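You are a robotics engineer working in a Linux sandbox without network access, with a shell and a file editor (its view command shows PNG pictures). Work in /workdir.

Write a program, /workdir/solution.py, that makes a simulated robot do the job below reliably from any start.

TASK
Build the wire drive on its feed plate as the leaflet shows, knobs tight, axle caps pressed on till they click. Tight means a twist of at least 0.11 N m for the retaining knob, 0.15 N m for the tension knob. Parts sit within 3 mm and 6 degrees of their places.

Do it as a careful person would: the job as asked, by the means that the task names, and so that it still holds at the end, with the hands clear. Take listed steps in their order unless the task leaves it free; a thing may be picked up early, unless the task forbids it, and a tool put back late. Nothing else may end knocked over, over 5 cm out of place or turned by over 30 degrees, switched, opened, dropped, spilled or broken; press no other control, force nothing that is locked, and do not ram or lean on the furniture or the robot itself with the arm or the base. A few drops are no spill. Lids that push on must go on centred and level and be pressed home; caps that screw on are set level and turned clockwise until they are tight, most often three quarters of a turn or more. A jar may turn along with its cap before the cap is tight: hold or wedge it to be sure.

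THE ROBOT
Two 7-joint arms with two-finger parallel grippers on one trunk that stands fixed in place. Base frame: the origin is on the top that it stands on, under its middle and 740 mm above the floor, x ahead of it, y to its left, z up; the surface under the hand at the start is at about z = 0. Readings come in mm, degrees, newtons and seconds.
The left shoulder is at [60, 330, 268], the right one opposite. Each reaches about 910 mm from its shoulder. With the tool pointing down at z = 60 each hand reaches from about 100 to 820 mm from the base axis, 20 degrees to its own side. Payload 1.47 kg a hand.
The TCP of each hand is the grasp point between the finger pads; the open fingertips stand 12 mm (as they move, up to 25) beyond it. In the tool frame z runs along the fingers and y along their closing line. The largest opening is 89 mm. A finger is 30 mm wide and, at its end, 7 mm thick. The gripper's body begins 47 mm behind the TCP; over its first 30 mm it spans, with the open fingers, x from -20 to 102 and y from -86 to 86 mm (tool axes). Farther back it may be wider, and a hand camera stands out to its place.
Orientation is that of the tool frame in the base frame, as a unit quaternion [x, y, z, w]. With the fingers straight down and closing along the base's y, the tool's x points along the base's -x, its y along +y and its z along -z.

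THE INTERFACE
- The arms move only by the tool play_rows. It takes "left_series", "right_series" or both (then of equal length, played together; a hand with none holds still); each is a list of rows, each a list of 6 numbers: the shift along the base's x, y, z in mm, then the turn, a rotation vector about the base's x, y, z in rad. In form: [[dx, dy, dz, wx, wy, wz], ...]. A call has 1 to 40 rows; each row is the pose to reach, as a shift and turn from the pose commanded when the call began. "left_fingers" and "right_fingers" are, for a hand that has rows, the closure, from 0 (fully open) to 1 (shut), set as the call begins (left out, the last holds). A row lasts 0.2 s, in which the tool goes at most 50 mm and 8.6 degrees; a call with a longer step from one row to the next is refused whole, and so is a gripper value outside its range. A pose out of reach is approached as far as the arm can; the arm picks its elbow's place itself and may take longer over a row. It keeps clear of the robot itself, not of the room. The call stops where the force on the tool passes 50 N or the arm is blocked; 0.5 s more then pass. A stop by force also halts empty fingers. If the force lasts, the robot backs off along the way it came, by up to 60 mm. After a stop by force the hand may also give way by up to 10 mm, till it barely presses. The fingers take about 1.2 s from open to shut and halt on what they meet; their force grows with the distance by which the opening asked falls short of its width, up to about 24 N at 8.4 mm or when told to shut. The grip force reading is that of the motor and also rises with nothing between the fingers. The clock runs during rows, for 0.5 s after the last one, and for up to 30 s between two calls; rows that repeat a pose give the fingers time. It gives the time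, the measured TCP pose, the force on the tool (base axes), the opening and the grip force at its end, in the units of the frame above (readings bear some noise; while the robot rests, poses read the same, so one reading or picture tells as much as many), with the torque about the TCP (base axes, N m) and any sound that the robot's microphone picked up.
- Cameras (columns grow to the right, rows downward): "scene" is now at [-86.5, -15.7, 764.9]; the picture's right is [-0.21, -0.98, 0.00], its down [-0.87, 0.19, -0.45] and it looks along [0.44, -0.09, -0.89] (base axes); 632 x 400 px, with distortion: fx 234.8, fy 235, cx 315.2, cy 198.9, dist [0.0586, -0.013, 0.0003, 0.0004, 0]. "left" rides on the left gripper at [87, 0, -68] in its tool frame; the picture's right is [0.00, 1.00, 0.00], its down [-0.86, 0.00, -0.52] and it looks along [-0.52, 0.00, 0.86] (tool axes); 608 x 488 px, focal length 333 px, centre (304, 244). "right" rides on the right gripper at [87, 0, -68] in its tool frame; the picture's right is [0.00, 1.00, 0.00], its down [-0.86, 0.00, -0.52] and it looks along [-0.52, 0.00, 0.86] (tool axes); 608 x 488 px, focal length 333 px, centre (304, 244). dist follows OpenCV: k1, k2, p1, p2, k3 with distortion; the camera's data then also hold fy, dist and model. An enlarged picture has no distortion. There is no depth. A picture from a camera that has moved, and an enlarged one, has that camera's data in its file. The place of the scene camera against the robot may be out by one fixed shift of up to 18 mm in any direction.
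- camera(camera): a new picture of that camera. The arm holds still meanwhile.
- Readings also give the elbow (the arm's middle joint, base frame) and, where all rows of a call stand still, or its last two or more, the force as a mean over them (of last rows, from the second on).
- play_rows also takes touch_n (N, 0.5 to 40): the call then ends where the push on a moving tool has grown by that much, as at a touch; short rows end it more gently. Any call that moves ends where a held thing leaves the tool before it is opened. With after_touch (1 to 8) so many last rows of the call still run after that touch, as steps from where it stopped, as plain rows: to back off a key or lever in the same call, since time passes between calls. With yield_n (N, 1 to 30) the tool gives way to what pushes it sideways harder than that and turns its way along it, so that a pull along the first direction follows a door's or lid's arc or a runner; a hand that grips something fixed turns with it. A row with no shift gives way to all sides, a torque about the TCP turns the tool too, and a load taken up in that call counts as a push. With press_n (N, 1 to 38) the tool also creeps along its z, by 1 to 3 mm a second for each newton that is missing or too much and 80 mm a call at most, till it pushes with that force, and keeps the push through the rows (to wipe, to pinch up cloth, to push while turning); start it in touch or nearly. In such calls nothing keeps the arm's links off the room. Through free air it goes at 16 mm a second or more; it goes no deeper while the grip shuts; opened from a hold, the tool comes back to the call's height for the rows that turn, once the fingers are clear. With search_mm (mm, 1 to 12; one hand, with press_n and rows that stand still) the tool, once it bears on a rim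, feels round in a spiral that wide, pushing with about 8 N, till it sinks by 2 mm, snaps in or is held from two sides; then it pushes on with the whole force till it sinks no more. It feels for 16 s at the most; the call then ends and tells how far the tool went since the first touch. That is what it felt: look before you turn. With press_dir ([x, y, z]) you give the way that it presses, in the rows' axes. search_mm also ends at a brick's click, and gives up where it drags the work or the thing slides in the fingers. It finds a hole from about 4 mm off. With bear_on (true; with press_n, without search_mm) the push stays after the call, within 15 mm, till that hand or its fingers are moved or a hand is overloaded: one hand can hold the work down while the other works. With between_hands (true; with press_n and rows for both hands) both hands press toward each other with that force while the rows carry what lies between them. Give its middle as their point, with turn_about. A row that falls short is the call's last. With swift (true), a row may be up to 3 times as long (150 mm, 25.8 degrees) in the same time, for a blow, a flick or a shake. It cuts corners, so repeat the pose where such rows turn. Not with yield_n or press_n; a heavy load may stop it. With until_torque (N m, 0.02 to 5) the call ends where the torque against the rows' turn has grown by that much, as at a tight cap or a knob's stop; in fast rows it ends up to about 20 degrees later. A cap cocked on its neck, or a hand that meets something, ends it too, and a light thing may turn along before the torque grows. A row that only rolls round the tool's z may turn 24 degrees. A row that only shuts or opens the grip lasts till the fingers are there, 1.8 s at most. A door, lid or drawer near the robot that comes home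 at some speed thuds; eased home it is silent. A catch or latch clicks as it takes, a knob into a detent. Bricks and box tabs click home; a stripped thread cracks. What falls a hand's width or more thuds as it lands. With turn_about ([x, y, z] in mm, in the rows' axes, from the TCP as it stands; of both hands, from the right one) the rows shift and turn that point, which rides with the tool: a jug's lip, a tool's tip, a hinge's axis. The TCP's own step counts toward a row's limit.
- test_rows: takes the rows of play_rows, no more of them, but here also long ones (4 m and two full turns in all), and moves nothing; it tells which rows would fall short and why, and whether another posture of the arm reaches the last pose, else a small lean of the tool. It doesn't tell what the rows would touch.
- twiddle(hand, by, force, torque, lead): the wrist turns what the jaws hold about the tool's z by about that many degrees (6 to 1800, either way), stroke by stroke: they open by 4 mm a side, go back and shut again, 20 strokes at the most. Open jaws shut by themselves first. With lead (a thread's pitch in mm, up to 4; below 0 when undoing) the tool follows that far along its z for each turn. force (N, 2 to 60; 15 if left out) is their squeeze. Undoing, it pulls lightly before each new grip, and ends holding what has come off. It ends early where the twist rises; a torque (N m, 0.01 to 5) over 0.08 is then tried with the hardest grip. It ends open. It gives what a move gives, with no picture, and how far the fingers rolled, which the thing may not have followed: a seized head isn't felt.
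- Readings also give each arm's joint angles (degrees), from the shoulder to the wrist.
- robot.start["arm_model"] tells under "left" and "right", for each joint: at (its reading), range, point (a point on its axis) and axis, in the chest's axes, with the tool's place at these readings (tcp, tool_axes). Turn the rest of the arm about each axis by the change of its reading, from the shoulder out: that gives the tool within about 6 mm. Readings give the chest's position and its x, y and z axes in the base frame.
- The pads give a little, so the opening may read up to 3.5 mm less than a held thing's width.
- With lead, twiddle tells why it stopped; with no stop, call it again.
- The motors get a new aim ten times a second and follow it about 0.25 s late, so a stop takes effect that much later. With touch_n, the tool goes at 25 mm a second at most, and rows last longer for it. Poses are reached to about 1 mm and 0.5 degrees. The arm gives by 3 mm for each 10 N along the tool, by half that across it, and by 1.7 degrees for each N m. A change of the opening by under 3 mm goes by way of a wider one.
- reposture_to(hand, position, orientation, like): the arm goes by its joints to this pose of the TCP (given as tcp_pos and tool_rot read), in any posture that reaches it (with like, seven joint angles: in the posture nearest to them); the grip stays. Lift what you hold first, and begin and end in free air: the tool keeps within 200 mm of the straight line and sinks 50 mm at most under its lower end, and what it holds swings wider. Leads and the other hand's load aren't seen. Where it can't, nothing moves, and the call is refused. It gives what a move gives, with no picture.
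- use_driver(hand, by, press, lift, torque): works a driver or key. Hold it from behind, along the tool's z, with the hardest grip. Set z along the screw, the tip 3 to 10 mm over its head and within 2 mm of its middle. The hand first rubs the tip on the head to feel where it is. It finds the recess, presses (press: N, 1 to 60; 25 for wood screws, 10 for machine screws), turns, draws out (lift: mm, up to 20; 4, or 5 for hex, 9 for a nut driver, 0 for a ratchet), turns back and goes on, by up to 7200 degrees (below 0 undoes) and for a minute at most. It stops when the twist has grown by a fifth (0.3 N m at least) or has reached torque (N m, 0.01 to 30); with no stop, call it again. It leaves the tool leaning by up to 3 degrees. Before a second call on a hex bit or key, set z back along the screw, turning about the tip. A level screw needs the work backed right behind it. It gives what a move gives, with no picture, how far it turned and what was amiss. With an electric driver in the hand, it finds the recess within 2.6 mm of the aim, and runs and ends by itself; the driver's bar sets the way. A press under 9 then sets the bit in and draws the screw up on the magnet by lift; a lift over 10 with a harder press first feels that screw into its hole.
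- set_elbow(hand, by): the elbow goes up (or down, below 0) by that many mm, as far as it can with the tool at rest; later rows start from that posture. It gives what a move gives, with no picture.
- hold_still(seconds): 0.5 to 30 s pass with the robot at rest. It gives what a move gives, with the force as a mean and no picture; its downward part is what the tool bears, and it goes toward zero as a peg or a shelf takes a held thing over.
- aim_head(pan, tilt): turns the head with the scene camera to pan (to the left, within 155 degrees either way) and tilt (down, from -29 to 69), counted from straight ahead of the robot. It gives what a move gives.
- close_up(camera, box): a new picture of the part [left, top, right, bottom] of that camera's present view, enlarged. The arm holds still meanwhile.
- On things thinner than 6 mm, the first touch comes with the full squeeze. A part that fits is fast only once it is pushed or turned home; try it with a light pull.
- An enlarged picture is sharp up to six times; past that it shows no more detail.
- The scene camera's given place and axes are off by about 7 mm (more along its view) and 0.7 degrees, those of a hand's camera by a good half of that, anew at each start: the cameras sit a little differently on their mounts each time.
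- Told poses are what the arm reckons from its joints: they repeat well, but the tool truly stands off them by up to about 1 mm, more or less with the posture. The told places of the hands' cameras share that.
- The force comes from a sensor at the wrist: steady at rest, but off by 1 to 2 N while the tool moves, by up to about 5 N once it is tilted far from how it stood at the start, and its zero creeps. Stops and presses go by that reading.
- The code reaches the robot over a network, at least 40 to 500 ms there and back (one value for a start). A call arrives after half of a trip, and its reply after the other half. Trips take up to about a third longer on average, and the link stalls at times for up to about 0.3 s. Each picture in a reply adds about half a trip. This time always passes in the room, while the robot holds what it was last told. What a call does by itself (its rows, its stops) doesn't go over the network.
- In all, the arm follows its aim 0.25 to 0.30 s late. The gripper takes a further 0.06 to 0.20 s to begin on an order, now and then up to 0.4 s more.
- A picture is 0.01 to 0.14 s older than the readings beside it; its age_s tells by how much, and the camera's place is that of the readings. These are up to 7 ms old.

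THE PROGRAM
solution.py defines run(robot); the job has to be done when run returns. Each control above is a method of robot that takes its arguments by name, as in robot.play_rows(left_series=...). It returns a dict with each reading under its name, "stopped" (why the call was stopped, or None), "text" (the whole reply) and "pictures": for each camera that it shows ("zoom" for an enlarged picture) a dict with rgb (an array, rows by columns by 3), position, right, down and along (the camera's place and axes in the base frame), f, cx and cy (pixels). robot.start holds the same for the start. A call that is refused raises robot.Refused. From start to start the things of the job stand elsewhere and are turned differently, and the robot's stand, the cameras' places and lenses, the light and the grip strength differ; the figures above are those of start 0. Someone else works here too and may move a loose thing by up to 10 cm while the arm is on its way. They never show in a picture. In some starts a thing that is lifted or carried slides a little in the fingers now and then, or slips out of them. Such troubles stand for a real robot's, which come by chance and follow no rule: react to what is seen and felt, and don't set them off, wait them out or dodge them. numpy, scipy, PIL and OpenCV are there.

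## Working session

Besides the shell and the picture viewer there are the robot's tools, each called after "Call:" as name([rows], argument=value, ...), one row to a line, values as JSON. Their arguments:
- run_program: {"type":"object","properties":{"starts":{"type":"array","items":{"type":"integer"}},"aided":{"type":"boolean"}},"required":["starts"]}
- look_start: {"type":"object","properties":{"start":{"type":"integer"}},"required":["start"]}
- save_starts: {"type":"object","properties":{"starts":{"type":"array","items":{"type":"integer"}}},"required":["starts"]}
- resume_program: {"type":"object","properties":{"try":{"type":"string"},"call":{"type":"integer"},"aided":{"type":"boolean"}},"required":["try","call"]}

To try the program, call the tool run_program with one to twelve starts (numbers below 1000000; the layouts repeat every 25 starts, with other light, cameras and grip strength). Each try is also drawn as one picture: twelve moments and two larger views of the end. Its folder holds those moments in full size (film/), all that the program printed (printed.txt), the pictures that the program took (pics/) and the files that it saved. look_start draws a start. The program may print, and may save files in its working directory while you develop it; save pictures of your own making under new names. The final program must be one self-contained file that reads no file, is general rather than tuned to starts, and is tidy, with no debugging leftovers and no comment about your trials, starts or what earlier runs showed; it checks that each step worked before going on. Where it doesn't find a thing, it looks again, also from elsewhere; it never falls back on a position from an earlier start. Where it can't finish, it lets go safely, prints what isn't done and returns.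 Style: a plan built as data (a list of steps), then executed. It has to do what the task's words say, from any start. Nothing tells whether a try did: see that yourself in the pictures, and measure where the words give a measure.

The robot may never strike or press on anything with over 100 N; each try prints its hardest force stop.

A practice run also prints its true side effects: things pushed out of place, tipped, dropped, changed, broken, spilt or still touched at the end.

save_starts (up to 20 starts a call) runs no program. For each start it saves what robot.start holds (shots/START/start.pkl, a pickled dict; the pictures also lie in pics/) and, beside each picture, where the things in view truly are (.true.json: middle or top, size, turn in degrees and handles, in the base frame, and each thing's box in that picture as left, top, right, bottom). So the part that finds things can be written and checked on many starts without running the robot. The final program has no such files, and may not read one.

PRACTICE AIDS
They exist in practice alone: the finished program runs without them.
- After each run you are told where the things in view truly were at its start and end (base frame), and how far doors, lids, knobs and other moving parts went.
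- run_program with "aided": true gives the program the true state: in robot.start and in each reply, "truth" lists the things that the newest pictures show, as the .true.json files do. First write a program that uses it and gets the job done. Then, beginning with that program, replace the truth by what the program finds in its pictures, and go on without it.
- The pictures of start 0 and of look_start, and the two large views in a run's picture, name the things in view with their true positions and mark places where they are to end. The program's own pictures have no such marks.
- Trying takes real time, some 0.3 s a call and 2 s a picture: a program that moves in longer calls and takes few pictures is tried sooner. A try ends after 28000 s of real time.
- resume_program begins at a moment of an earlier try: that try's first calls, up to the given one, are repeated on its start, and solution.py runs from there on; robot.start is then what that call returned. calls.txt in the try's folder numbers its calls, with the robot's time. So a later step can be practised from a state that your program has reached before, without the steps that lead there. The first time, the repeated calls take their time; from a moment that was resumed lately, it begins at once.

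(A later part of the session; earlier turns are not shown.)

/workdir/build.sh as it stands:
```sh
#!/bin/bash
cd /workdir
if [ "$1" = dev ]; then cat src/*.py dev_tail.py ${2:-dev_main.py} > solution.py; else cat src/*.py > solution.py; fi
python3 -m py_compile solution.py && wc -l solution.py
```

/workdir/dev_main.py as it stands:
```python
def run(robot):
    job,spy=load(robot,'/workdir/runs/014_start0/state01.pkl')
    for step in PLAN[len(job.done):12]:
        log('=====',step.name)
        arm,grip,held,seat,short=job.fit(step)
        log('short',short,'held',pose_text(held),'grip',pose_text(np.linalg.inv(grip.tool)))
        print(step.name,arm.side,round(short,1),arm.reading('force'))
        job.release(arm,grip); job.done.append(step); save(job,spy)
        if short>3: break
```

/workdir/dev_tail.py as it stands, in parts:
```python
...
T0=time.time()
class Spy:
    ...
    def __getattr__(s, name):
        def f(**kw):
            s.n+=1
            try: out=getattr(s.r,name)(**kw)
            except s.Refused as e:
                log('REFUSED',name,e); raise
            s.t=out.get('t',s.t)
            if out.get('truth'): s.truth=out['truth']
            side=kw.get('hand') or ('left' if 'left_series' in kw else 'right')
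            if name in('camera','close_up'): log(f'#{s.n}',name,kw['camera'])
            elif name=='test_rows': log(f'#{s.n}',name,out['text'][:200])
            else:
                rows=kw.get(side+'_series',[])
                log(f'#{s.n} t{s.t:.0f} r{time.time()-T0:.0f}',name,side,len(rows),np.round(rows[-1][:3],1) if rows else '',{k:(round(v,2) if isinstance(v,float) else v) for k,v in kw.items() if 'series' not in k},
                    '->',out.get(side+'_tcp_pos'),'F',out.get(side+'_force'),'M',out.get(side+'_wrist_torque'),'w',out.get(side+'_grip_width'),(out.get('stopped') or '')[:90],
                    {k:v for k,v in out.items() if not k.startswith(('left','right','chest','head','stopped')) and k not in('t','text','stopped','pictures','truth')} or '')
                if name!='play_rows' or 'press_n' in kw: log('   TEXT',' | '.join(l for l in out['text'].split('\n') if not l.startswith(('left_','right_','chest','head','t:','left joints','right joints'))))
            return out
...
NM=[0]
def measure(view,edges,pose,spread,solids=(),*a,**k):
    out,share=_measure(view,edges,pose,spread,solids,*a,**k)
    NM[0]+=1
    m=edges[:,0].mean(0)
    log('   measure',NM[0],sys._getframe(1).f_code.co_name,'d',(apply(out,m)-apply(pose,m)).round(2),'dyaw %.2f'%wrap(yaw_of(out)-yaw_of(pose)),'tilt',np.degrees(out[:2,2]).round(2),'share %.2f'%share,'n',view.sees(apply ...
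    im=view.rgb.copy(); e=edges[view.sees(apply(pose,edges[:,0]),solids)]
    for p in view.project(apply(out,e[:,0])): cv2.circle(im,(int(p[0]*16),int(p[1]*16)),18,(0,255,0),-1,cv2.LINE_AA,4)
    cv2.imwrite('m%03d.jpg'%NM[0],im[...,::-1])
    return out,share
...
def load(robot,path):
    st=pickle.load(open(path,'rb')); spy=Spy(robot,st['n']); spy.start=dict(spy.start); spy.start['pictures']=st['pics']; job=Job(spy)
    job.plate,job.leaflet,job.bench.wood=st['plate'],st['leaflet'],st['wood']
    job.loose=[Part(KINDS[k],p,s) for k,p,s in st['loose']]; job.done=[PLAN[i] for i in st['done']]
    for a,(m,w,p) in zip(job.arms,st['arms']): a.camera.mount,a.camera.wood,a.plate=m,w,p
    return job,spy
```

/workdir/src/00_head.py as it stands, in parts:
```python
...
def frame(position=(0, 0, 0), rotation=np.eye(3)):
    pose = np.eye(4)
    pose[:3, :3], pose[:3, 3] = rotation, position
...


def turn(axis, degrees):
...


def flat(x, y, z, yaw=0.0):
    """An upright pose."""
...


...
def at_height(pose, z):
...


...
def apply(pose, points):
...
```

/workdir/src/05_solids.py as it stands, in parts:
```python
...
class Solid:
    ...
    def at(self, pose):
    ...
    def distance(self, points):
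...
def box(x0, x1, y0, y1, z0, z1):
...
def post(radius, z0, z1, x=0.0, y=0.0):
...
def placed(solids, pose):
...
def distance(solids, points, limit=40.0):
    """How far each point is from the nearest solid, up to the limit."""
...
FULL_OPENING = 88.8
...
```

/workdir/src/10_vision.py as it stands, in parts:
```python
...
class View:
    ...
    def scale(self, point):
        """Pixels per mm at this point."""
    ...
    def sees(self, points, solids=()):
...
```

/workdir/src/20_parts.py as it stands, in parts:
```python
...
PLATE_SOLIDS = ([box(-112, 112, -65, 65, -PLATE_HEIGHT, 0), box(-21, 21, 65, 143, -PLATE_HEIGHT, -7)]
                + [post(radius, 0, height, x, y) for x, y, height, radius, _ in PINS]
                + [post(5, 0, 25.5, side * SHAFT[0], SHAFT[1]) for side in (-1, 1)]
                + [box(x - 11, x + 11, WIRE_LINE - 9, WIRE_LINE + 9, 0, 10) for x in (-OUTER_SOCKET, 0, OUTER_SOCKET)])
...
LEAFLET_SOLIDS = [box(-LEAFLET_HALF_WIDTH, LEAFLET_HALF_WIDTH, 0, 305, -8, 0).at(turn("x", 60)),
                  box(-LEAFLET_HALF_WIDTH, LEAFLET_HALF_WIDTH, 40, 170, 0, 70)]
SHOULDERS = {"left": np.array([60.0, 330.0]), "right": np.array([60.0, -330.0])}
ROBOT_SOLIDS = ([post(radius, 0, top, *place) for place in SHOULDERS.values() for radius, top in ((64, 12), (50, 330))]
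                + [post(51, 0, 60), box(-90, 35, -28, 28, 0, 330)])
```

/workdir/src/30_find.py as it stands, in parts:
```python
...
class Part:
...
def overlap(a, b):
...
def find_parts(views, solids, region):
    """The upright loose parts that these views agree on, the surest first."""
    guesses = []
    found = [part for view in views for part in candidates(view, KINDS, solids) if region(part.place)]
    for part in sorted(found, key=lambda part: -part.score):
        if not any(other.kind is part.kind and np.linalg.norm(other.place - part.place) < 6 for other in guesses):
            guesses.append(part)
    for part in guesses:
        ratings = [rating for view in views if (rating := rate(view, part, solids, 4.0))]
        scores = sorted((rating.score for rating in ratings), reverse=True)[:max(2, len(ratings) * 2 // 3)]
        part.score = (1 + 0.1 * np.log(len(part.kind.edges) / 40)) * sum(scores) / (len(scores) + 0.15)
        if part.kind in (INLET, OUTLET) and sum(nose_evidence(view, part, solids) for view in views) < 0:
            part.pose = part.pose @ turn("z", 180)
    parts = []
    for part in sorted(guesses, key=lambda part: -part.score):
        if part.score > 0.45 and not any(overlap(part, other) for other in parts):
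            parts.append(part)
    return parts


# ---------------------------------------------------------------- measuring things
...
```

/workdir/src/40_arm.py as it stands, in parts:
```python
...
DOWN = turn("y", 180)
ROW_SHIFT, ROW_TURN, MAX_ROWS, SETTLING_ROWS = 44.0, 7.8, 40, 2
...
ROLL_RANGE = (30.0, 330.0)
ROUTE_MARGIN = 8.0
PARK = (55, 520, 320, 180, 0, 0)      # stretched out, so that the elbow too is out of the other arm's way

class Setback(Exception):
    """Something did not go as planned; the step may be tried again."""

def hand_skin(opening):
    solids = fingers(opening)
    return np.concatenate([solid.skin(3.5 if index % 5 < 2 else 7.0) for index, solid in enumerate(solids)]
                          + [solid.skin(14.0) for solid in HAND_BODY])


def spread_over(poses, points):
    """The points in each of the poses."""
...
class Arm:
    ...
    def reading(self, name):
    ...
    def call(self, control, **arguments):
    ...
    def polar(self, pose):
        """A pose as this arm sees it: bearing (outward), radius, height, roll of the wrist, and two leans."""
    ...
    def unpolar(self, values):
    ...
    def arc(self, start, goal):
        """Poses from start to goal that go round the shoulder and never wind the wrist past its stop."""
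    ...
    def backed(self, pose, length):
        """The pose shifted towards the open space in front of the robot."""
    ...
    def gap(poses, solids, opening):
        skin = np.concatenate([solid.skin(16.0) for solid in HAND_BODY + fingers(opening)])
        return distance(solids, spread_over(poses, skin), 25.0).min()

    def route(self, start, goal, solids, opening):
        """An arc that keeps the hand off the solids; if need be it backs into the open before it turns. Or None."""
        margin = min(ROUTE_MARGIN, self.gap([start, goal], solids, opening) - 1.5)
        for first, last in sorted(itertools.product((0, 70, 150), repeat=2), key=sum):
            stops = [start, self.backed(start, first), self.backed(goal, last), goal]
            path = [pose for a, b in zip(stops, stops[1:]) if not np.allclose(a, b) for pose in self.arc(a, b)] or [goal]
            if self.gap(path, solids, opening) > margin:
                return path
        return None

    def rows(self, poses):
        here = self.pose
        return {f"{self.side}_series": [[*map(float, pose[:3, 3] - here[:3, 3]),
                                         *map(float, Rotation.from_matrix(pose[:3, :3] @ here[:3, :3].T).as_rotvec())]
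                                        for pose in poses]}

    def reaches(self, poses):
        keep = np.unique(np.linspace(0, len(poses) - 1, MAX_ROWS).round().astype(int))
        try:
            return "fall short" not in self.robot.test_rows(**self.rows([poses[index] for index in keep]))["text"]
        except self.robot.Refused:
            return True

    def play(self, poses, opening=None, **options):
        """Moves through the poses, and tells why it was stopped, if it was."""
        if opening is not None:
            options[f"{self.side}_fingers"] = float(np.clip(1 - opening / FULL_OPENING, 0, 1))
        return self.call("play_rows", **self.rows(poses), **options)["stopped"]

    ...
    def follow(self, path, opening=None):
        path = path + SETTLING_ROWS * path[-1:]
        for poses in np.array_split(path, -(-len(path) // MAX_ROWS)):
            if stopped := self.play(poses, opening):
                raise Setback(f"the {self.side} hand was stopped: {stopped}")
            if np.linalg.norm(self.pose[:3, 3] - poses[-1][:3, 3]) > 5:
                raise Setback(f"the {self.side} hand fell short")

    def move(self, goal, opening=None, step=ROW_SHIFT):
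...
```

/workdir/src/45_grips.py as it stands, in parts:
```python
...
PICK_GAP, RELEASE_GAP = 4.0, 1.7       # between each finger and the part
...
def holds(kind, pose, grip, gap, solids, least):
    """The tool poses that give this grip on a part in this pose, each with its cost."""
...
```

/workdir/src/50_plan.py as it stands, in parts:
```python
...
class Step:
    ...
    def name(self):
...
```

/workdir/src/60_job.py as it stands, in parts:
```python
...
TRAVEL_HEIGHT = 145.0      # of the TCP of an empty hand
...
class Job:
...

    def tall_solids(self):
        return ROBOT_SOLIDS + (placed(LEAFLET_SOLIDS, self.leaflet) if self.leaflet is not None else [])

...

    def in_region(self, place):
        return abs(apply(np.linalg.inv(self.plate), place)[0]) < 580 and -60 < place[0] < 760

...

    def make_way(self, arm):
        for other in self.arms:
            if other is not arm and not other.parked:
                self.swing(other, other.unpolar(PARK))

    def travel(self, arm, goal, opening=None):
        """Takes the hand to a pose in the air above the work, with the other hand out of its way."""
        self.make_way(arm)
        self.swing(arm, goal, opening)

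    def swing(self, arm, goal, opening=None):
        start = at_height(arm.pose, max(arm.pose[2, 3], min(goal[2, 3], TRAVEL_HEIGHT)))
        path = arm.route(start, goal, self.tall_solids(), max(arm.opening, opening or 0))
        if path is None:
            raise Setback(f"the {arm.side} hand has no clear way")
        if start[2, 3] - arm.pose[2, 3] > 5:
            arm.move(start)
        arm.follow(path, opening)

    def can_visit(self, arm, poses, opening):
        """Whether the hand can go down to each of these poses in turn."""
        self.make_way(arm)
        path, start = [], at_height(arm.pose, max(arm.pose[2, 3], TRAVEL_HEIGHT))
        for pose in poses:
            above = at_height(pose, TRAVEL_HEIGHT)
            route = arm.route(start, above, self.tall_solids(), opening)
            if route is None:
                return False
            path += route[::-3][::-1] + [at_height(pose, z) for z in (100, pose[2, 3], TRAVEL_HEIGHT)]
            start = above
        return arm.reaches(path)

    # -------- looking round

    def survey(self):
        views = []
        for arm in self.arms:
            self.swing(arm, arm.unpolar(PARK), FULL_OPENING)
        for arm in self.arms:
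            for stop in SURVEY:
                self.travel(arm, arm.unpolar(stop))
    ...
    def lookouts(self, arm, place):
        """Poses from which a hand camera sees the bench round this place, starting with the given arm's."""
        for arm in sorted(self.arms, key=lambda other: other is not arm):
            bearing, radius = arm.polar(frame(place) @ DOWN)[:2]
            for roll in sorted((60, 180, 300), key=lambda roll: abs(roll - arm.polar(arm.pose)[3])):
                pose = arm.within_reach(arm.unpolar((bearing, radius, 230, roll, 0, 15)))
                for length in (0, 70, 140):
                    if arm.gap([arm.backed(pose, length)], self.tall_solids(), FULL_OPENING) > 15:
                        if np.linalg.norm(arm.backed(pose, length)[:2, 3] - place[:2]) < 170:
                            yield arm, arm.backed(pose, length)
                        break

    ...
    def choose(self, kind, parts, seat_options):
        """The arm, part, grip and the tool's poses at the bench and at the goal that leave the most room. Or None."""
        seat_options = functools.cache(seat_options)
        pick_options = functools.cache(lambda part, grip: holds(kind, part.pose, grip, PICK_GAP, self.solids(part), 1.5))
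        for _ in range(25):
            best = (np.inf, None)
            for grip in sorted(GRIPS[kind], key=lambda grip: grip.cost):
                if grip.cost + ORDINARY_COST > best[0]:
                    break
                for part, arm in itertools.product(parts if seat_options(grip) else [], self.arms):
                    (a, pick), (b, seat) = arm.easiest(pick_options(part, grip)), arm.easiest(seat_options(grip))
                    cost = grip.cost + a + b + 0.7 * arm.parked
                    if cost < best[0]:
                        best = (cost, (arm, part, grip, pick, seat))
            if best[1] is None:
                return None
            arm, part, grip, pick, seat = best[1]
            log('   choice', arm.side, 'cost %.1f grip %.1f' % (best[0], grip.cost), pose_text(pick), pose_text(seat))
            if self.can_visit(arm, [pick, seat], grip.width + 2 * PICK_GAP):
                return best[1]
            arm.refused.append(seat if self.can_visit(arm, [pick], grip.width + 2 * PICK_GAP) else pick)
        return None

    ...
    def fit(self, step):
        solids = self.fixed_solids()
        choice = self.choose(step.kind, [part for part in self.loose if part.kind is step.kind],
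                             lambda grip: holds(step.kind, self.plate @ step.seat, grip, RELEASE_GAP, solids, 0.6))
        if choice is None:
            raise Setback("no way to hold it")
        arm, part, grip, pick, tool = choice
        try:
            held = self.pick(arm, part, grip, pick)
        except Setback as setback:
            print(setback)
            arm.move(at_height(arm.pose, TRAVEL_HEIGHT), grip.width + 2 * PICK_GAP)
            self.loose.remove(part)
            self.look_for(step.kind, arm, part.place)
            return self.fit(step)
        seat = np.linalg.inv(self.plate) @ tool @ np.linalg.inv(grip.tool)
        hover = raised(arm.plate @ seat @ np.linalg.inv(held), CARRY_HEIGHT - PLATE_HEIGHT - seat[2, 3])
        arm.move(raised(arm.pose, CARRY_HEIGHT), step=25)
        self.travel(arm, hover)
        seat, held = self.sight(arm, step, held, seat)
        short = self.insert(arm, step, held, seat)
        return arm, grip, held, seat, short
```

```bash
cd /workdir && cut -c1-215 runs/016_start0/log.txt | sed 's/play_rows //; s/M \[[^]]*\]//' | tail -19; python3 - <<'EOF'
import pickle,json
S=pickle.load(open('shots/0/start.pkl','rb'))
print(S['arm_model']['left']); print(S['arm_model']['right']); print([k for k in S])
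EOF
```

```text
===== step 3: centre guide
   choice left cost 1.3 grip 0.0 [ 144.51 -178.24   42.22] yaw 165.00 tilt [-0.  0.] [270.72 -59.61  92.22] yaw 89.83 tilt [0. 0.]
#160 test_rows left hand would fall short: row 5, 6, 7 (row 5: the arm would meet the robot's body; short by 11.0 mm and 0.0 degrees; another posture of the arm reaches the last pose)
#161 test_rows left hand would fall short: row 5, 6, 7 (row 5: the arm would meet the robot's body; short by 11.0 mm and 0.0 degrees; another posture of the arm reaches the last pose)
   choice left cost 2.4 grip 0.0 [ 144.51 -178.24   42.22] yaw -15.00 tilt [ 0. -0.] [270.72 -59.61  92.22] yaw 89.83 tilt [0. 0.]
#162 test_rows every row is in reach
#163 t319 r284 left 16 [-125.7 -193.   -10.1] {'left_fingers': 0.77} -> [144.8, -179.0, 145.0] F [0.4, -0.1, -0.3]  w 20.0  
#164 camera left
   measure 21 pick d [-1.8 -1.7 -0. ] dyaw 0.80 tilt [-0. -0.] share 0.50 n 58
#165 t322 r291 left 5 [ -1.9  -1.8 -55.2] {} -> [143.0, -180.9, 89.7] F [0.6, 0.0, -0.1]  w 20.0  
#166 close_up left
   measure 22 pick d [-0.14  0.78 -0.  ] dyaw 2.38 tilt [-0.  0.] share 0.71 n 58
#167 t324 r296 left 5 [ -0.4   0.8 -24. ] {} -> [142.3, -180.2, 66.1] F [0.3, -0.2, 0.0]  w 20.0  
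#168 t326 r298 left 5 [  0.3   0.1 -23.4] {'touch_n': 5} -> [142.7, -179.9, 42.3] F [0.4, 0.0, 0.0]  w 20.0  
#169 t327 r300 left 1 [0. 0. 0.] {'left_fingers': 1.0} -> [142.8, -179.8, 42.4] F [0.5, 0.0, 0.1]  w 11.8  
#170 close_up left
   measure 23 pick d [ 1.28 -0.37  0.  ] dyaw -0.43 tilt [ 0. -0.] share 0.95 n 39
#171 t330 r307 left 7 [  0.   0. 118.] {} -> [142.7, -180.0, 160.8] F [0.4, 0.1, -0.4]  w 11.8  
#172 t333 r313 left 39 [127.3 120.6  -0.5] {} -> [173.0, -159.0, 160.6] F [0.4, 0.0, -0.2]  w 11.8  
{'at': [38.37, -18.05, -2.84, 121.62, -0.9, 76.39, -144.12], 'range': [[-175.0, 175.0], [-116.0, 118.0], [-175.0, 175.0], [-3.0, 181.0], [-175.0, 175.0], [-95.0, 178.0], [-175.0, 175.0]], 'point': [[60.0, 330.0, 0.0], [60.0, 330.0, 0.0], [-11.2, 386.3, 278.6], [29.5, 357.4, 294.9], [314.7, 152.6, 289.7], [314.7, 152.6, 289.7], [376.3, 108.1, 192.7]], 'axis': [[0.0, 0.0, -1.0], [0.6207, 0.784, 0.0], [0.2429, -0.1923, -0.9508], [0.583, 0.8123, -0.0154], [-0.7875, 0.5697, 0.235], [0.5861, 0.8102, -0.0002], [-0.0002, 0.0003, 1.0]], 'slides': [False, False, False, False, False, False, False], 'tcp': [376.3, 108.0, 42.9], 'tool_axes': [[-1.0, 0.0, -0.0002], [0.0, 1.0, -0.0003], [0.0002, -0.0003, -1.0]]}
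{'at': [70.71, -48.55, -40.08, 129.21, -29.02, 91.51, -139.21], 'range': [[-175.0, 175.0], [-116.0, 118.0], [-175.0, 175.0], [-3.0, 181.0], [-175.0, 175.0], [-95.0, 178.0], [-175.0, 175.0]], 'point': [[60.0, -330.0, 0.0], [60.0, -330.0, 0.0], [-12.6, -537.3, 194.0], [28.1, -523.4, 224.1], [310.5, -329.3, 300.8], [310.5, -329.3, 300.8], [368.2, -279.9, 203.8]], 'axis': [[0.0, 0.0, 1.0], [-0.9438, 0.3304, 0.0], [-0.2477, -0.7075, 0.6619], [-0.5813, 0.6551, 0.4827], [0.7571, 0.6527, 0.0259], [-0.6529, 0.7574, -0.0026], [0.0014, -0.0023, -1.0]], 'slides': [False, False, False, False, False, False, False], 'tcp': [368.5, -280.2, 54.0], 'tool_axes': [[-1.0, 0.0004, -0.0014], [0.0004, 1.0, -0.0023], [0.0014, -0.0023, -1.0]]}
['stopped', 'text', 't', 'left_tcp_pos', 'left_tool_rot', 'left_force', 'left_wrist_torque', 'left_grip_width', 'left_grasp_force', 'left_joint angles', 'left_elbow', 'right_tcp_pos', 'right_tool_rot', 'right_force', 'right_wrist_torque', 'right_grip_width', 'right_grasp_force', 'right_joint angles', 'right_elbow', 'chest position', 'chest axes', 'head pan, tilt', 'pictures', 'arm_model']
```

View /workdir/runs/016_start0/film.png

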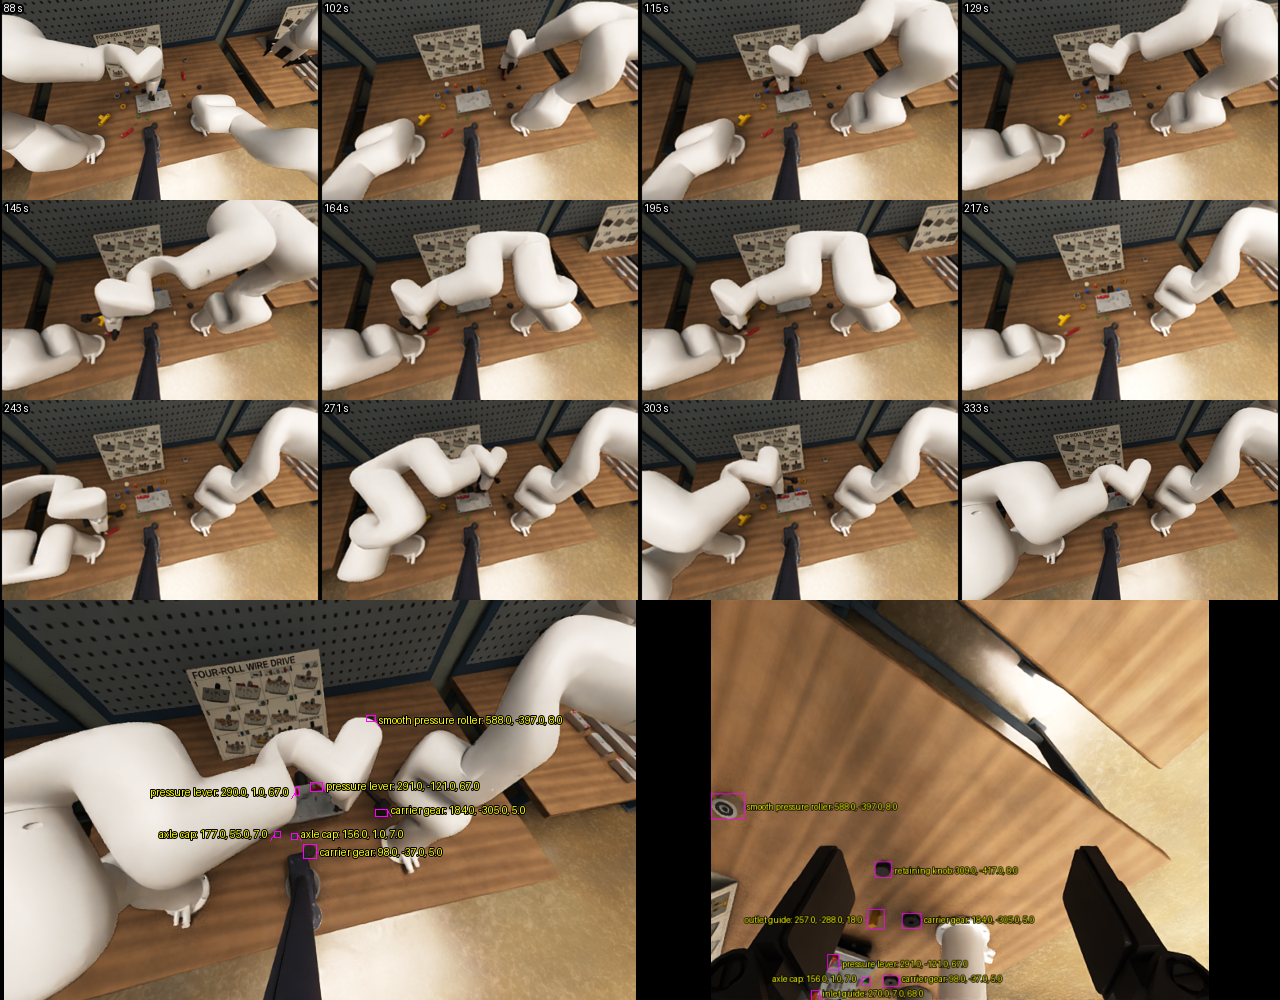

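```bash
cd /workdir
cat > x_main.py <<'EOF'
import re
def run(robot):
    job=Job(robot)
    left,arm=job.arms
    for pb in (20,55,90,115):
        job.swing(left,left.unpolar((pb,520,330,180,0,0)))
        p=left.pose
        left.call('reposture_to',hand='left',position=list(p[:3,3]),orientation=list(Rotation.from_matrix(p[:3,:3]).as_quat()),like=[-pb,10,0,90,0,80,0])
        print('park',pb,left.reading('joint angles'),left.reading('elbow'))
        if pb==20: job.swing(arm,arm.unpolar((-70,450,145,180,0,0)))
        for cam in (0,90,180):
          for z in (25,145):
            out=[]
            for a in (-90,-60,-30,0):
                d=np.array([np.cos(np.radians(a)),np.sin(np.radians(a))])
                rs=list(range(250,50,-8))
                def P(r): return flat(*(SHOULDERS['left']+r*d),z,a+180+(cam if a<-45 else -cam))@DOWN
                pre=arm.arc(arm.pose,P(250)); pre=[pre[i] for i in np.unique(np.linspace(0,len(pre)-1,14).round().astype(int))]
                t=robot.test_rows(**arm.rows(pre+[P(r) for r in rs]))['text']
                m=re.search(r'\(row (\d+): (.*?);',t)
                out.append((str(rs[int(m.group(1))-1-len(pre)]) if int(m.group(1))>len(pre) else 'pre')+('' if 'meet' in m.group(2) else 'j') if m else 0)
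            print('  cam',cam,'z',z,out)
EOF
./build.sh dev x_main.py
```

```text
1303 solution.py
```

Call:
run_program(starts=[0], aided=true)

```text
start 0: the program ran to its end; ended at 61 s after 105 calls; force stops 0; side effects: none; picture: runs/017_start0/film.png
truly, at the start (base frame, mm): pressure lever middle [90.0, 137.0, 17.0], turned -64.0 degrees; carrier gear middle [98.0, -37.0, 5.0], turned 75.0 degrees; grooved drive roller middle [269.0, 145.0, 8.0], turned -28.0 degrees; smooth pressure roller middle [359.0, 179.0, 8.0], turned -103.0 degrees; pressure lever middle [435.0, -332.0, 17.0], turned -6.0 degrees; carrier gear middle [184.0, -305.0, 5.0], turned -115.0 degrees; grooved drive roller middle [419.0, -171.0, 8.0], turned -89.0 degrees; smooth pressure roller middle [588.0, -397.0, 8.0], turned -11.0 degrees; motor pinion middle [449.0, 105.0, 13.0], turned 2.0 degrees; inlet guide middle [412.0, 47.0, 18.0], turned 92.0 degrees; centre guide middle [145.0, -180.0, 18.0], turned 169.0 degrees; outlet guide middle [257.0, -288.0, 18.0], turned 66.0 degrees; gear guard middle [210.0, 273.0, 15.0], turned -45.0 degrees; retaining knob middle [367.0, -6.0, 8.0], turned 121.0 degrees; tension knob middle [373.0, 102.0, 20.0], turned 108.0 degrees; axle cap middle [177.0, 55.0, 7.0], turned 20.0 degrees
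truly, at the end (base frame, mm): pressure lever middle [90.0, 137.0, 17.0], turned -64.0 degrees; carrier gear middle [98.0, -37.0, 5.0], turned 75.0 degrees; grooved drive roller middle [269.0, 145.0, 8.0], turned -28.0 degrees; smooth pressure roller middle [359.0, 179.0, 8.0], turned -103.0 degrees; pressure lever middle [435.0, -332.0, 17.0], turned -6.0 degrees; carrier gear middle [184.0, -305.0, 5.0], turned -115.0 degrees; grooved drive roller middle [419.0, -171.0, 8.0], turned -89.0 degrees; motor pinion middle [449.0, 105.0, 13.0], turned 2.0 degrees; inlet guide middle [412.0, 47.0, 18.0], turned 92.0 degrees; centre guide middle [145.0, -180.0, 18.0], turned 169.0 degrees; outlet guide middle [257.0, -288.0, 18.0], turned 66.0 degrees; gear guard middle [210.0, 273.0, 15.0], turned -45.0 degrees; retaining knob middle [367.0, -6.0, 8.0], turned 121.0 degrees; tension knob middle [373.0, 102.0, 20.0], turned 108.0 degrees; axle cap middle [177.0, 55.0, 7.0], turned 20.0 degrees; retaining knob middle [309.0, -417.0, 8.0], turned 111.0 degrees
park 20 [-19.3   8.4  -0.7  90.    0.2  81.8   0. ] [148.9 362.  550.2]
  cam 0 z 25 ['pre', '170', '138', '130']
  cam 0 z 145 ['186', '186', '162', '154']
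  cam 90 z 25 ['162', '170', '162', '170']
  cam 90 z 145 ['178', '186', '154', '162']
  cam 180 z 25 ['170', '170', '170', '178']
  cam 180 z 145 ['226', '226', '186', '162']
park 55 [-51.9   8.2  -3.5  90.2   0.6  81.6  -0.5] [115.1 406.1 551. ]
  cam 0 z 25 ['pre', '154', '170', '170']
  cam 0 z 145 ['138', '178', '186', '170']
  cam 90 z 25 ['146', '154', '170', '178']
  cam 90 z 145 ['146', '170', '186', '178']
  cam 180 z 25 ['170', '170', '170', '178']
  cam 180 z 145 ['170', '218', '226', '186']
park 90 [-86.    8.3  -4.5  90.3   0.7  81.5  -0.7] [ 62.2 424.2 550. ]
  cam 0 z 25 ['pre', '114', '146', '170']
  cam 0 z 145 ['122', '130', '170', '186']
  cam 90 z 25 ['146', '154', '162', '178']
  cam 90 z 145 ['146', '146', '162', '186']
  cam 180 z 25 ['170', '170', '170', '178']
  cam 180 z 145 ['162', '162', '202', '226']
park 115 [-111.7    8.4   -3.6   89.9    0.6   81.9   -0.5] [ 22.  417.  549.9]
  cam 0 z 25 ['pre', '114', '114', '162']
  cam 0 z 145 ['130', '114', '138', '178']
  cam 90 z 25 ['146', '154', '162', '170']
  cam 90 z 145 ['146', '146', '146', '170']
  cam 180 z 25 ['170', '170', '170', '178']
  cam 180 z 145 ['162', '162', '170', '218']
```

```bash
cd /workdir
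python3 - <<'EOF'
s=open('/workdir/src/40_arm.py').read()
s=s.replace("PARK = (55, 520, 320, 180, 0, 0)      # stretched out, so that the elbow too is out of the other arm's way","PARK = (100, 500, 330, 180, 0, 0)      # so far round that its elbow and shoulder leave the middle free")
s=s.replace("ROUTE_MARGIN = 8.0","ROUTE_MARGIN = 15.0")
old=s[s.index('    def route(self'):s.index('    def rows(self')]
new='''    def routes(self, start, goal, solids, opening):
        """Arcs that keep the hand off the solids, each with its least gap; some back into the open before they turn."""
        margin = min(ROUTE_MARGIN, self.gap([start, goal], solids, opening) - 2)
        for first, last in sorted(itertools.product((0, 70, 150), repeat=2), key=sum):
            stops = [start, self.backed(start, first), self.backed(goal, last), goal]
            path = [pose for a, b in zip(stops, stops[1:]) if not np.allclose(a, b) for pose in self.arc(a, b)] or [goal]
            if (gap := self.gap(path, solids, opening)) > margin:
                yield path, gap

    def shoulder_solid(self):
        """The housing that stands out sideways from the shoulder."""
        return box(-62, 62, 0, -125 * self.sign, 195, 345).at(flat(*self.shoulder, 0, self.sign * PARK[0]))

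    def untwist(self):
        """Brings the elbow back over the line from the shoulder to the hand."""
        angles, pose = self.reading("joint angles"), self.pose
        if abs(angles[2]) > 25:
            bearing, _, _, roll, _, _ = self.polar(pose)
            self.call("reposture_to", hand=self.side, position=list(self.reading("tcp_pos")),
                      orientation=list(Rotation.from_matrix(pose[:3, :3]).as_quat()),
                      like=[-bearing, angles[1], 0, angles[3], 0, angles[5], roll - 180])

'''
s=s.replace(old,new)
s=s.replace("return distance(solids, spread_over(poses, skin), 25.0).min()","return distance(solids, spread_over(poses, skin), 60.0).min()")
open('/workdir/src/40_arm.py','w').write(s)
s=open('/workdir/src/20_parts.py').read()
s+='''KEEP_OUT = [post(65, 0, 345, *place) for place in SHOULDERS.values()] + ROBOT_SOLIDS[-2:]
'''
open('/workdir/src/20_parts.py','w').write(s)
s=open('/workdir/src/60_job.py').read()
old=s[s.index('    def tall_solids(self'):s.index('    def in_region(self')]
new='''    def leaflet_solids(self):
        return placed(LEAFLET_SOLIDS, self.leaflet) if self.leaflet is not None else []

    def tall_solids(self, arm):
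        return KEEP_OUT + self.leaflet_solids() + [other.shoulder_solid() for other in self.arms if other is not arm]

    def assembly(self):
        """The plate with the parts on it, in its own frame."""
        return PLATE_SOLIDS + [solid for step in self.done for solid in placed(step.kind.solids, step.seat)]

    def fixed_solids(self):
        return ROBOT_SOLIDS + self.leaflet_solids() + placed(self.assembly(), self.plate)

    def solids(self, but=None):
        return self.fixed_solids() + [solid for part in self.loose if part is not but for solid in part.solids]

'''
s=s.replace(old,new)
old=s[s.index('    def make_way(self'):s.index('    # -------- looking round')]
new='''    def make_way(self, arm):
        for other in self.arms:
            if other is not arm and not other.parked:
                self.swing(other, other.unpolar(PARK))
                other.untwist()

    def travel(self, arm, goal, opening=None):
        """Takes the hand to a pose in the air above the work, with the other hand out of its way."""
        self.make_way(arm)
        self.swing(arm, goal, opening)

    def swing(self, arm, goal, opening=None):
        if arm.pose[2, 3] < TRAVEL_HEIGHT - 5:
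            arm.move(at_height(arm.pose, TRAVEL_HEIGHT))
        for path, gap in arm.routes(arm.pose, goal, self.tall_solids(arm), max(arm.opening, opening or 0)):
            if gap > 45 or arm.reaches(path):
                return arm.follow(path, opening)
        raise OutOfReach(f"the {arm.side} hand has no clear way")

    def can_visit(self, arm, pose, opening):
        """Whether the hand can get above this pose and go down to it."""
        self.make_way(arm)
        start, above = at_height(arm.pose, max(arm.pose[2, 3], TRAVEL_HEIGHT)), at_height(pose, TRAVEL_HEIGHT)
        descent = [at_height(pose, z) for z in np.linspace(TRAVEL_HEIGHT, pose[2, 3] - 2, 10)]
        for path, _ in arm.routes(start, above, self.tall_solids(arm), opening):
            return arm.reaches(thinned(path, MAX_ROWS - len(descent)) + descent)
        return False

'''
s=s.replace(old,new)
s=s.replace("self.tall_solids(), FULL_OPENING) > 15","self.tall_solids(arm), FULL_OPENING) > 15")
s=s.replace('''            if self.can_visit(arm, [pick, seat], grip.width + 2 * PICK_GAP):
                return best[1]
            arm.refused.append(seat if self.can_visit(arm, [pick], grip.width + 2 * PICK_GAP) else pick)
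''','''            refused = next((pose for pose in (pick, seat) if not self.can_visit(arm, pose, grip.width + 2 * PICK_GAP)), None)
            if refused is None:
                return best[1]
            arm.refused.append(refused)
''')
s=s.replace("holds(kind, part.pose, grip, PICK_GAP, self.solids(part), 1.5))","holds(kind, part.pose, grip, PICK_GAP, self.solids(part) + KEEP_OUT, 1.5))")
s=s.replace('''            print(setback)
''','''            print(setback)
            if isinstance(setback, OutOfReach):
                arm.refused.append(pick)
''')
s=s.replace("0.7 * arm.parked","1.2 * arm.parked")
open('/workdir/src/60_job.py','w').write(s)
s=open('/workdir/src/40_arm.py').read()
s=s.replace('''def hand_skin(''','''class OutOfReach(Setback):
    """The arm cannot go where it was asked to."""


def thinned(poses, count):
    return [poses[index] for index in np.unique(np.linspace(0, len(poses) - 1, count).round().astype(int))]


@functools.cache
def hand_skin(''')
s=s.replace('''        keep = np.unique(np.linspace(0, len(poses) - 1, MAX_ROWS).round().astype(int))
        try:
            return "fall short" not in self.robot.test_rows(**self.rows([poses[index] for index in keep]))["text"]
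        except self.robot.Refused:
            return True
''','''        return "fall short" not in self.robot.test_rows(**self.rows(thinned(poses, MAX_ROWS)))["text"]
''')
s=s.replace('raise Setback(f"the {self.side} hand fell short")','raise OutOfReach(f"the {self.side} hand fell short")')
open('/workdir/src/40_arm.py','w').write(s)
s=open('/workdir/src/30_find.py').read()
s=s.replace('''        if part.score > 0.45 and not any(overlap(part, other) for other in parts):
            parts.append(part)
''','''        if part.score > 0.45 and not any(overlap(part, other) for other in parts):
            view = max(views, key=lambda view: view.scale(part.place) * view.sees(apply(part.pose, part.kind.edges[:, 0]), solids).mean() ** 2)
            pose, share = measure(view, part.kind.edges, part.pose, lying_flat(part.kind, 2), solids, 3, (-4, -2, 0, 2, 4))
            parts.append(Part(part.kind, pose if share > 0.5 else part.pose, part.score))
''')
s=s.replace('''def measure(view''','''def lying_flat(kind, doubt):
    """The doubt in the pose of a part that stands on a level surface."""
    return doubt, doubt, 0, 0, 0, 3.0 if kind.period else 0


def measure(view''')
open('/workdir/src/30_find.py','w').write(s)
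s=open('/workdir/dev_tail.py').read()
s=s.replace("'M',out.get(side+'_wrist_torque'),","'Mz',(out.get(side+'_wrist_torque') or [0,0,0])[2],'J',[round(j) for j in out.get(side+'_joint angles',[])][::2],").replace("f'#{s.n} t{s.t:.0f} r{time.time()-T0:.0f}',name,","f'#{s.n} t{s.t:.0f} r{time.time()-T0:.0f}',name.replace('play_rows',''),")
open('/workdir/dev_tail.py','w').write(s)
EOF
sed -i "s#runs/014_start0/state01.pkl#runs/016_start0/state03.pkl#" dev_main.py; ./build.sh dev; sed -n '157,160p' runs/016_start0/calls.txt
```

```text
1317 solution.py
157 310.4 s play_rows
158 311.6 s play_rows
159 313.7 s play_rows
160 314.1 s test_rows
```

Call:
resume_program(try="016_start0", call=159, aided=true)

```text
start 0: the program crashed; ended at 367 s after 39 calls; force stops 0; side effects: wd outlet is still touched; picture: runs/018_start0/film.png
truly, at the start (base frame, mm): pressure lever middle [90.0, 137.0, 17.0], turned -64.0 degrees; carrier gear middle [98.0, -37.0, 5.0], turned 75.0 degrees; grooved drive roller middle [269.0, 145.0, 8.0], turned -28.0 degrees; smooth pressure roller middle [359.0, 179.0, 8.0], turned -103.0 degrees; pressure lever middle [435.0, -332.0, 17.0], turned -6.0 degrees; carrier gear middle [184.0, -305.0, 5.0], turned -115.0 degrees; grooved drive roller middle [419.0, -171.0, 8.0], turned -89.0 degrees; smooth pressure roller middle [588.0, -397.0, 8.0], turned -11.0 degrees; motor pinion middle [449.0, 105.0, 13.0], turned 2.0 degrees; inlet guide middle [412.0, 47.0, 18.0], turned 92.0 degrees; centre guide middle [145.0, -180.0, 18.0], turned 169.0 degrees; outlet guide middle [257.0, -288.0, 18.0], turned 66.0 degrees; gear guard middle [210.0, 273.0, 15.0], turned -45.0 degrees; retaining knob middle [367.0,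 -6.0, 8.0], turned 121.0 degrees; tension knob middle [373.0, 102.0, 20.0], turned 108.0 degrees; axle cap middle [177.0, 55.0, 7.0], turned 20.0 degrees
truly, at the end (base frame, mm): pressure lever middle [291.0, -121.0, 67.0], turned -93.0 degrees; carrier gear middle [98.0, -37.0, 5.0], turned 75.0 degrees; grooved drive roller middle [269.0, 145.0, 8.0], turned -28.0 degrees; smooth pressure roller middle [359.0, 179.0, 8.0], turned -103.0 degrees; pressure lever middle [290.0, 1.0, 67.0], turned 90.0 degrees; carrier gear middle [184.0, -305.0, 5.0], turned -115.0 degrees; grooved drive roller middle [419.0, -171.0, 8.0], turned -89.0 degrees; smooth pressure roller middle [588.0, -397.0, 8.0], turned -11.0 degrees; inlet guide middle [270.0, 7.0, 68.0], turned -90.0 degrees; centre guide middle [270.0, -60.0, 68.0], turned 90.0 degrees; outlet guide middle [256.0, -289.0, 136.0], turned 66.0 degrees; axle cap middle [177.0, 55.0, 7.0], turned 20.0 degrees; retaining knob middle [309.0, -417.0, 8.0], turned 111.0 degrees; tension knob middle [337.0, -117.0, 20.0], turned 175.0 degrees; axle cap middle [156.0, 1.0, 7.0], turned -29.0 degrees
step 3: centre guide left 0.6 [0.5 0.1 0.7]
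Traceback (most recent call last):
  File "solution.py", line 1313, in run
    arm,grip,held,seat,short=job.fit(step)
                             ~~~~~~~^^^^^^
  File "solution.py", line 1249, in fit
    self.travel(arm, hover)
    ~~~~~~~~~~~^^^^^^^^^^^^
  File "solution.py", line 1066, in travel
    self.swing(arm, goal, opening)
    ~~~~~~~~~~^^^^^^^^^^^^^^^^^^^^
  File "solution.py", line 1074, in swing
    raise OutOfReach(f"the {arm.side} hand has no clear way")
<run_path>.OutOfReach: the left hand has no clear way
```

```bash
cd /workdir; cut -c1-230 runs/018_start0/log.txt | tail -32
```

```text
#176 t341 r210  left 5 [ 0.1  0.2 -7.3] {} -> [270.2, -59.6, 104.1] F [0.4, -0.2, -0.1] Mz -0.01 J [125, -64, 16, -41] w 11.8  
   lateral error [-0.09 -0.23]
#177 t343 r212  left 5 [  0.   0. -14.] {'touch_n': 8} -> [270.1, -60.2, 92.7] F [0.5, 0.1, 0.7] Mz -0.01 J [123, -62, 19, -43] w 11.8 stopped in row 5 (left hand): the force on the tool changed by as much as was asked; the c 
   lateral error [-0.19 -0.83]
short 0.6189019503430444 held [ 0.65 -0.18 42.  ] yaw -0.06 tilt [ 0.22 -0.09] grip [ 0.    0.   42.22] yaw 0.00 tilt [-0.  0.]
#178 t345 r214  left 1 [0. 0. 0.] {'left_fingers': 0.83} -> [270.4, -59.2, 92.7] F [0.4, 0.0, 0.0] Mz 0.0 J [123, -62, 19, -43] w 14.8  
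#179 t347 r215  left 6 [ 0.   0.  62.7] {} -> [270.8, -59.0, 155.2] F [0.5, -0.1, -0.2] Mz 0.0 J [130, -68, 0, -28] w 15.2  
== state 4 call 179
===== step 3: outlet guide on the torch side
   choice left cost 3.7 grip 1.0 [ 259.63 -278.14   49.29] yaw -25.00 tilt [ 0. -0.] [ 270.51 -134.61   99.29] yaw 179.83 tilt [-0.  0.]
#180 test_rows every row is in reach
#181 test_rows every row is in reach
#182 test_rows every row is in reach
#183 t353 r219  left 17 [ -10.7 -219.9   -9.8] {'left_fingers': 0.73} -> [259.5, -279.0, 145.4] F [0.7, 0.0, -0.1] Mz -0.01 J [92, -30, 21, -144] w 24.1  
#184 camera left
   measure 6 pick d [-0.61 -1.83  0.  ] dyaw -0.08 tilt [-0.  0.] share 0.53 n 58
#185 t355 r223  left 5 [ -0.5  -1.9 -55.1] {} -> [258.7, -281.1, 90.5] F [0.4, -0.1, 0.1] Mz -0.01 J [93, -30, 24, -146] w 24.1  
#186 close_up left
   measure 7 pick d [ 0.07 -0.54  0.  ] dyaw 1.19 tilt [ 0. -0.] share 1.00 n 58
#187 t358 r228  left 5 [  0.1  -0.3 -24.5] {} -> [259.0, -280.8, 66.0] F [0.4, 0.0, 0.1] Mz -0.02 J [92, -28, 24, -145] w 24.1  
#188 t359 r230  left 4 [ -0.2  -0.6 -16. ] {'touch_n': 5} -> [259.2, -282.4, 49.3] F [0.5, 0.1, 0.1] Mz 0.0 J [91, -27, 25, -145] w 24.1  
#189 t361 r232  left 1 [0. 0. 0.] {'left_fingers': 1.0} -> [259.1, -282.3, 50.0] F [0.4, -0.2, 0.1] Mz 0.0 J [92, -27, 25, -145] w 15.9  
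#190 close_up left
   measure 8 pick d [ 0.03 -0.16 -0.  ] dyaw 0.05 tilt [ 0. -0.] share 1.00 n 46
#191 t364 r238  left 7 [  0.   0. 118.] {} -> [259.2, -281.7, 168.0] F [0.5, 0.1, -0.8] Mz -0.01 J [92, -30, 20, -142] w 15.9  
#192 test_rows left hand would fall short: row 26, 27, 28, 29 (row 26: joint 7 at its end (1 is at the shoulder); short by 1.0 mm and 95.0 degrees; another posture of the arm reaches the last pose)
#193 test_rows left hand would fall short: row 26, 27, 28, 29, 30, 31 (row 26: joint 7 at its end (1 is at the shoulder); short by 1.0 mm and 98.0 degrees; another posture of the arm reaches the last pose)
#194 test_rows left hand would fall short: row 24, 25, 26, 27, 28, 29, 30, 31 (row 24: joint 7 at its end (1 is at the shoulder); short by 3.0 mm and 103.0 degrees; another posture of the arm reaches the last pose)
#195 test_rows left hand would fall short: row 28, 29, 30, 31 (row 28: joint 7 at its end (1 is at the shoulder); short by 0.0 mm and 95.0 degrees; another posture of the arm reaches the last pose)
#196 test_rows left hand would fall short: row 26, 27, 28, 29, 30, 31, 32, 33 (row 26: joint 7 at its end (1 is at the shoulder); short by 2.0 mm and 103.0 degrees; another posture of the arm reaches the last pose)
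#197 test_rows left hand would fall short: row 28, 29, 30, 31, 32, 33 (row 28: joint 7 at its end (1 is at the shoulder); short by 1.0 mm and 98.0 degrees; another posture of the arm reaches the last pose)
#198 test_rows left hand would fall short: row 28, 29, 30, 31, 32, 33, 34, 35 (row 28: joint 7 at its end (1 is at the shoulder); short by 1.0 mm and 103.0 degrees; another posture of the arm reaches the last pose)
```

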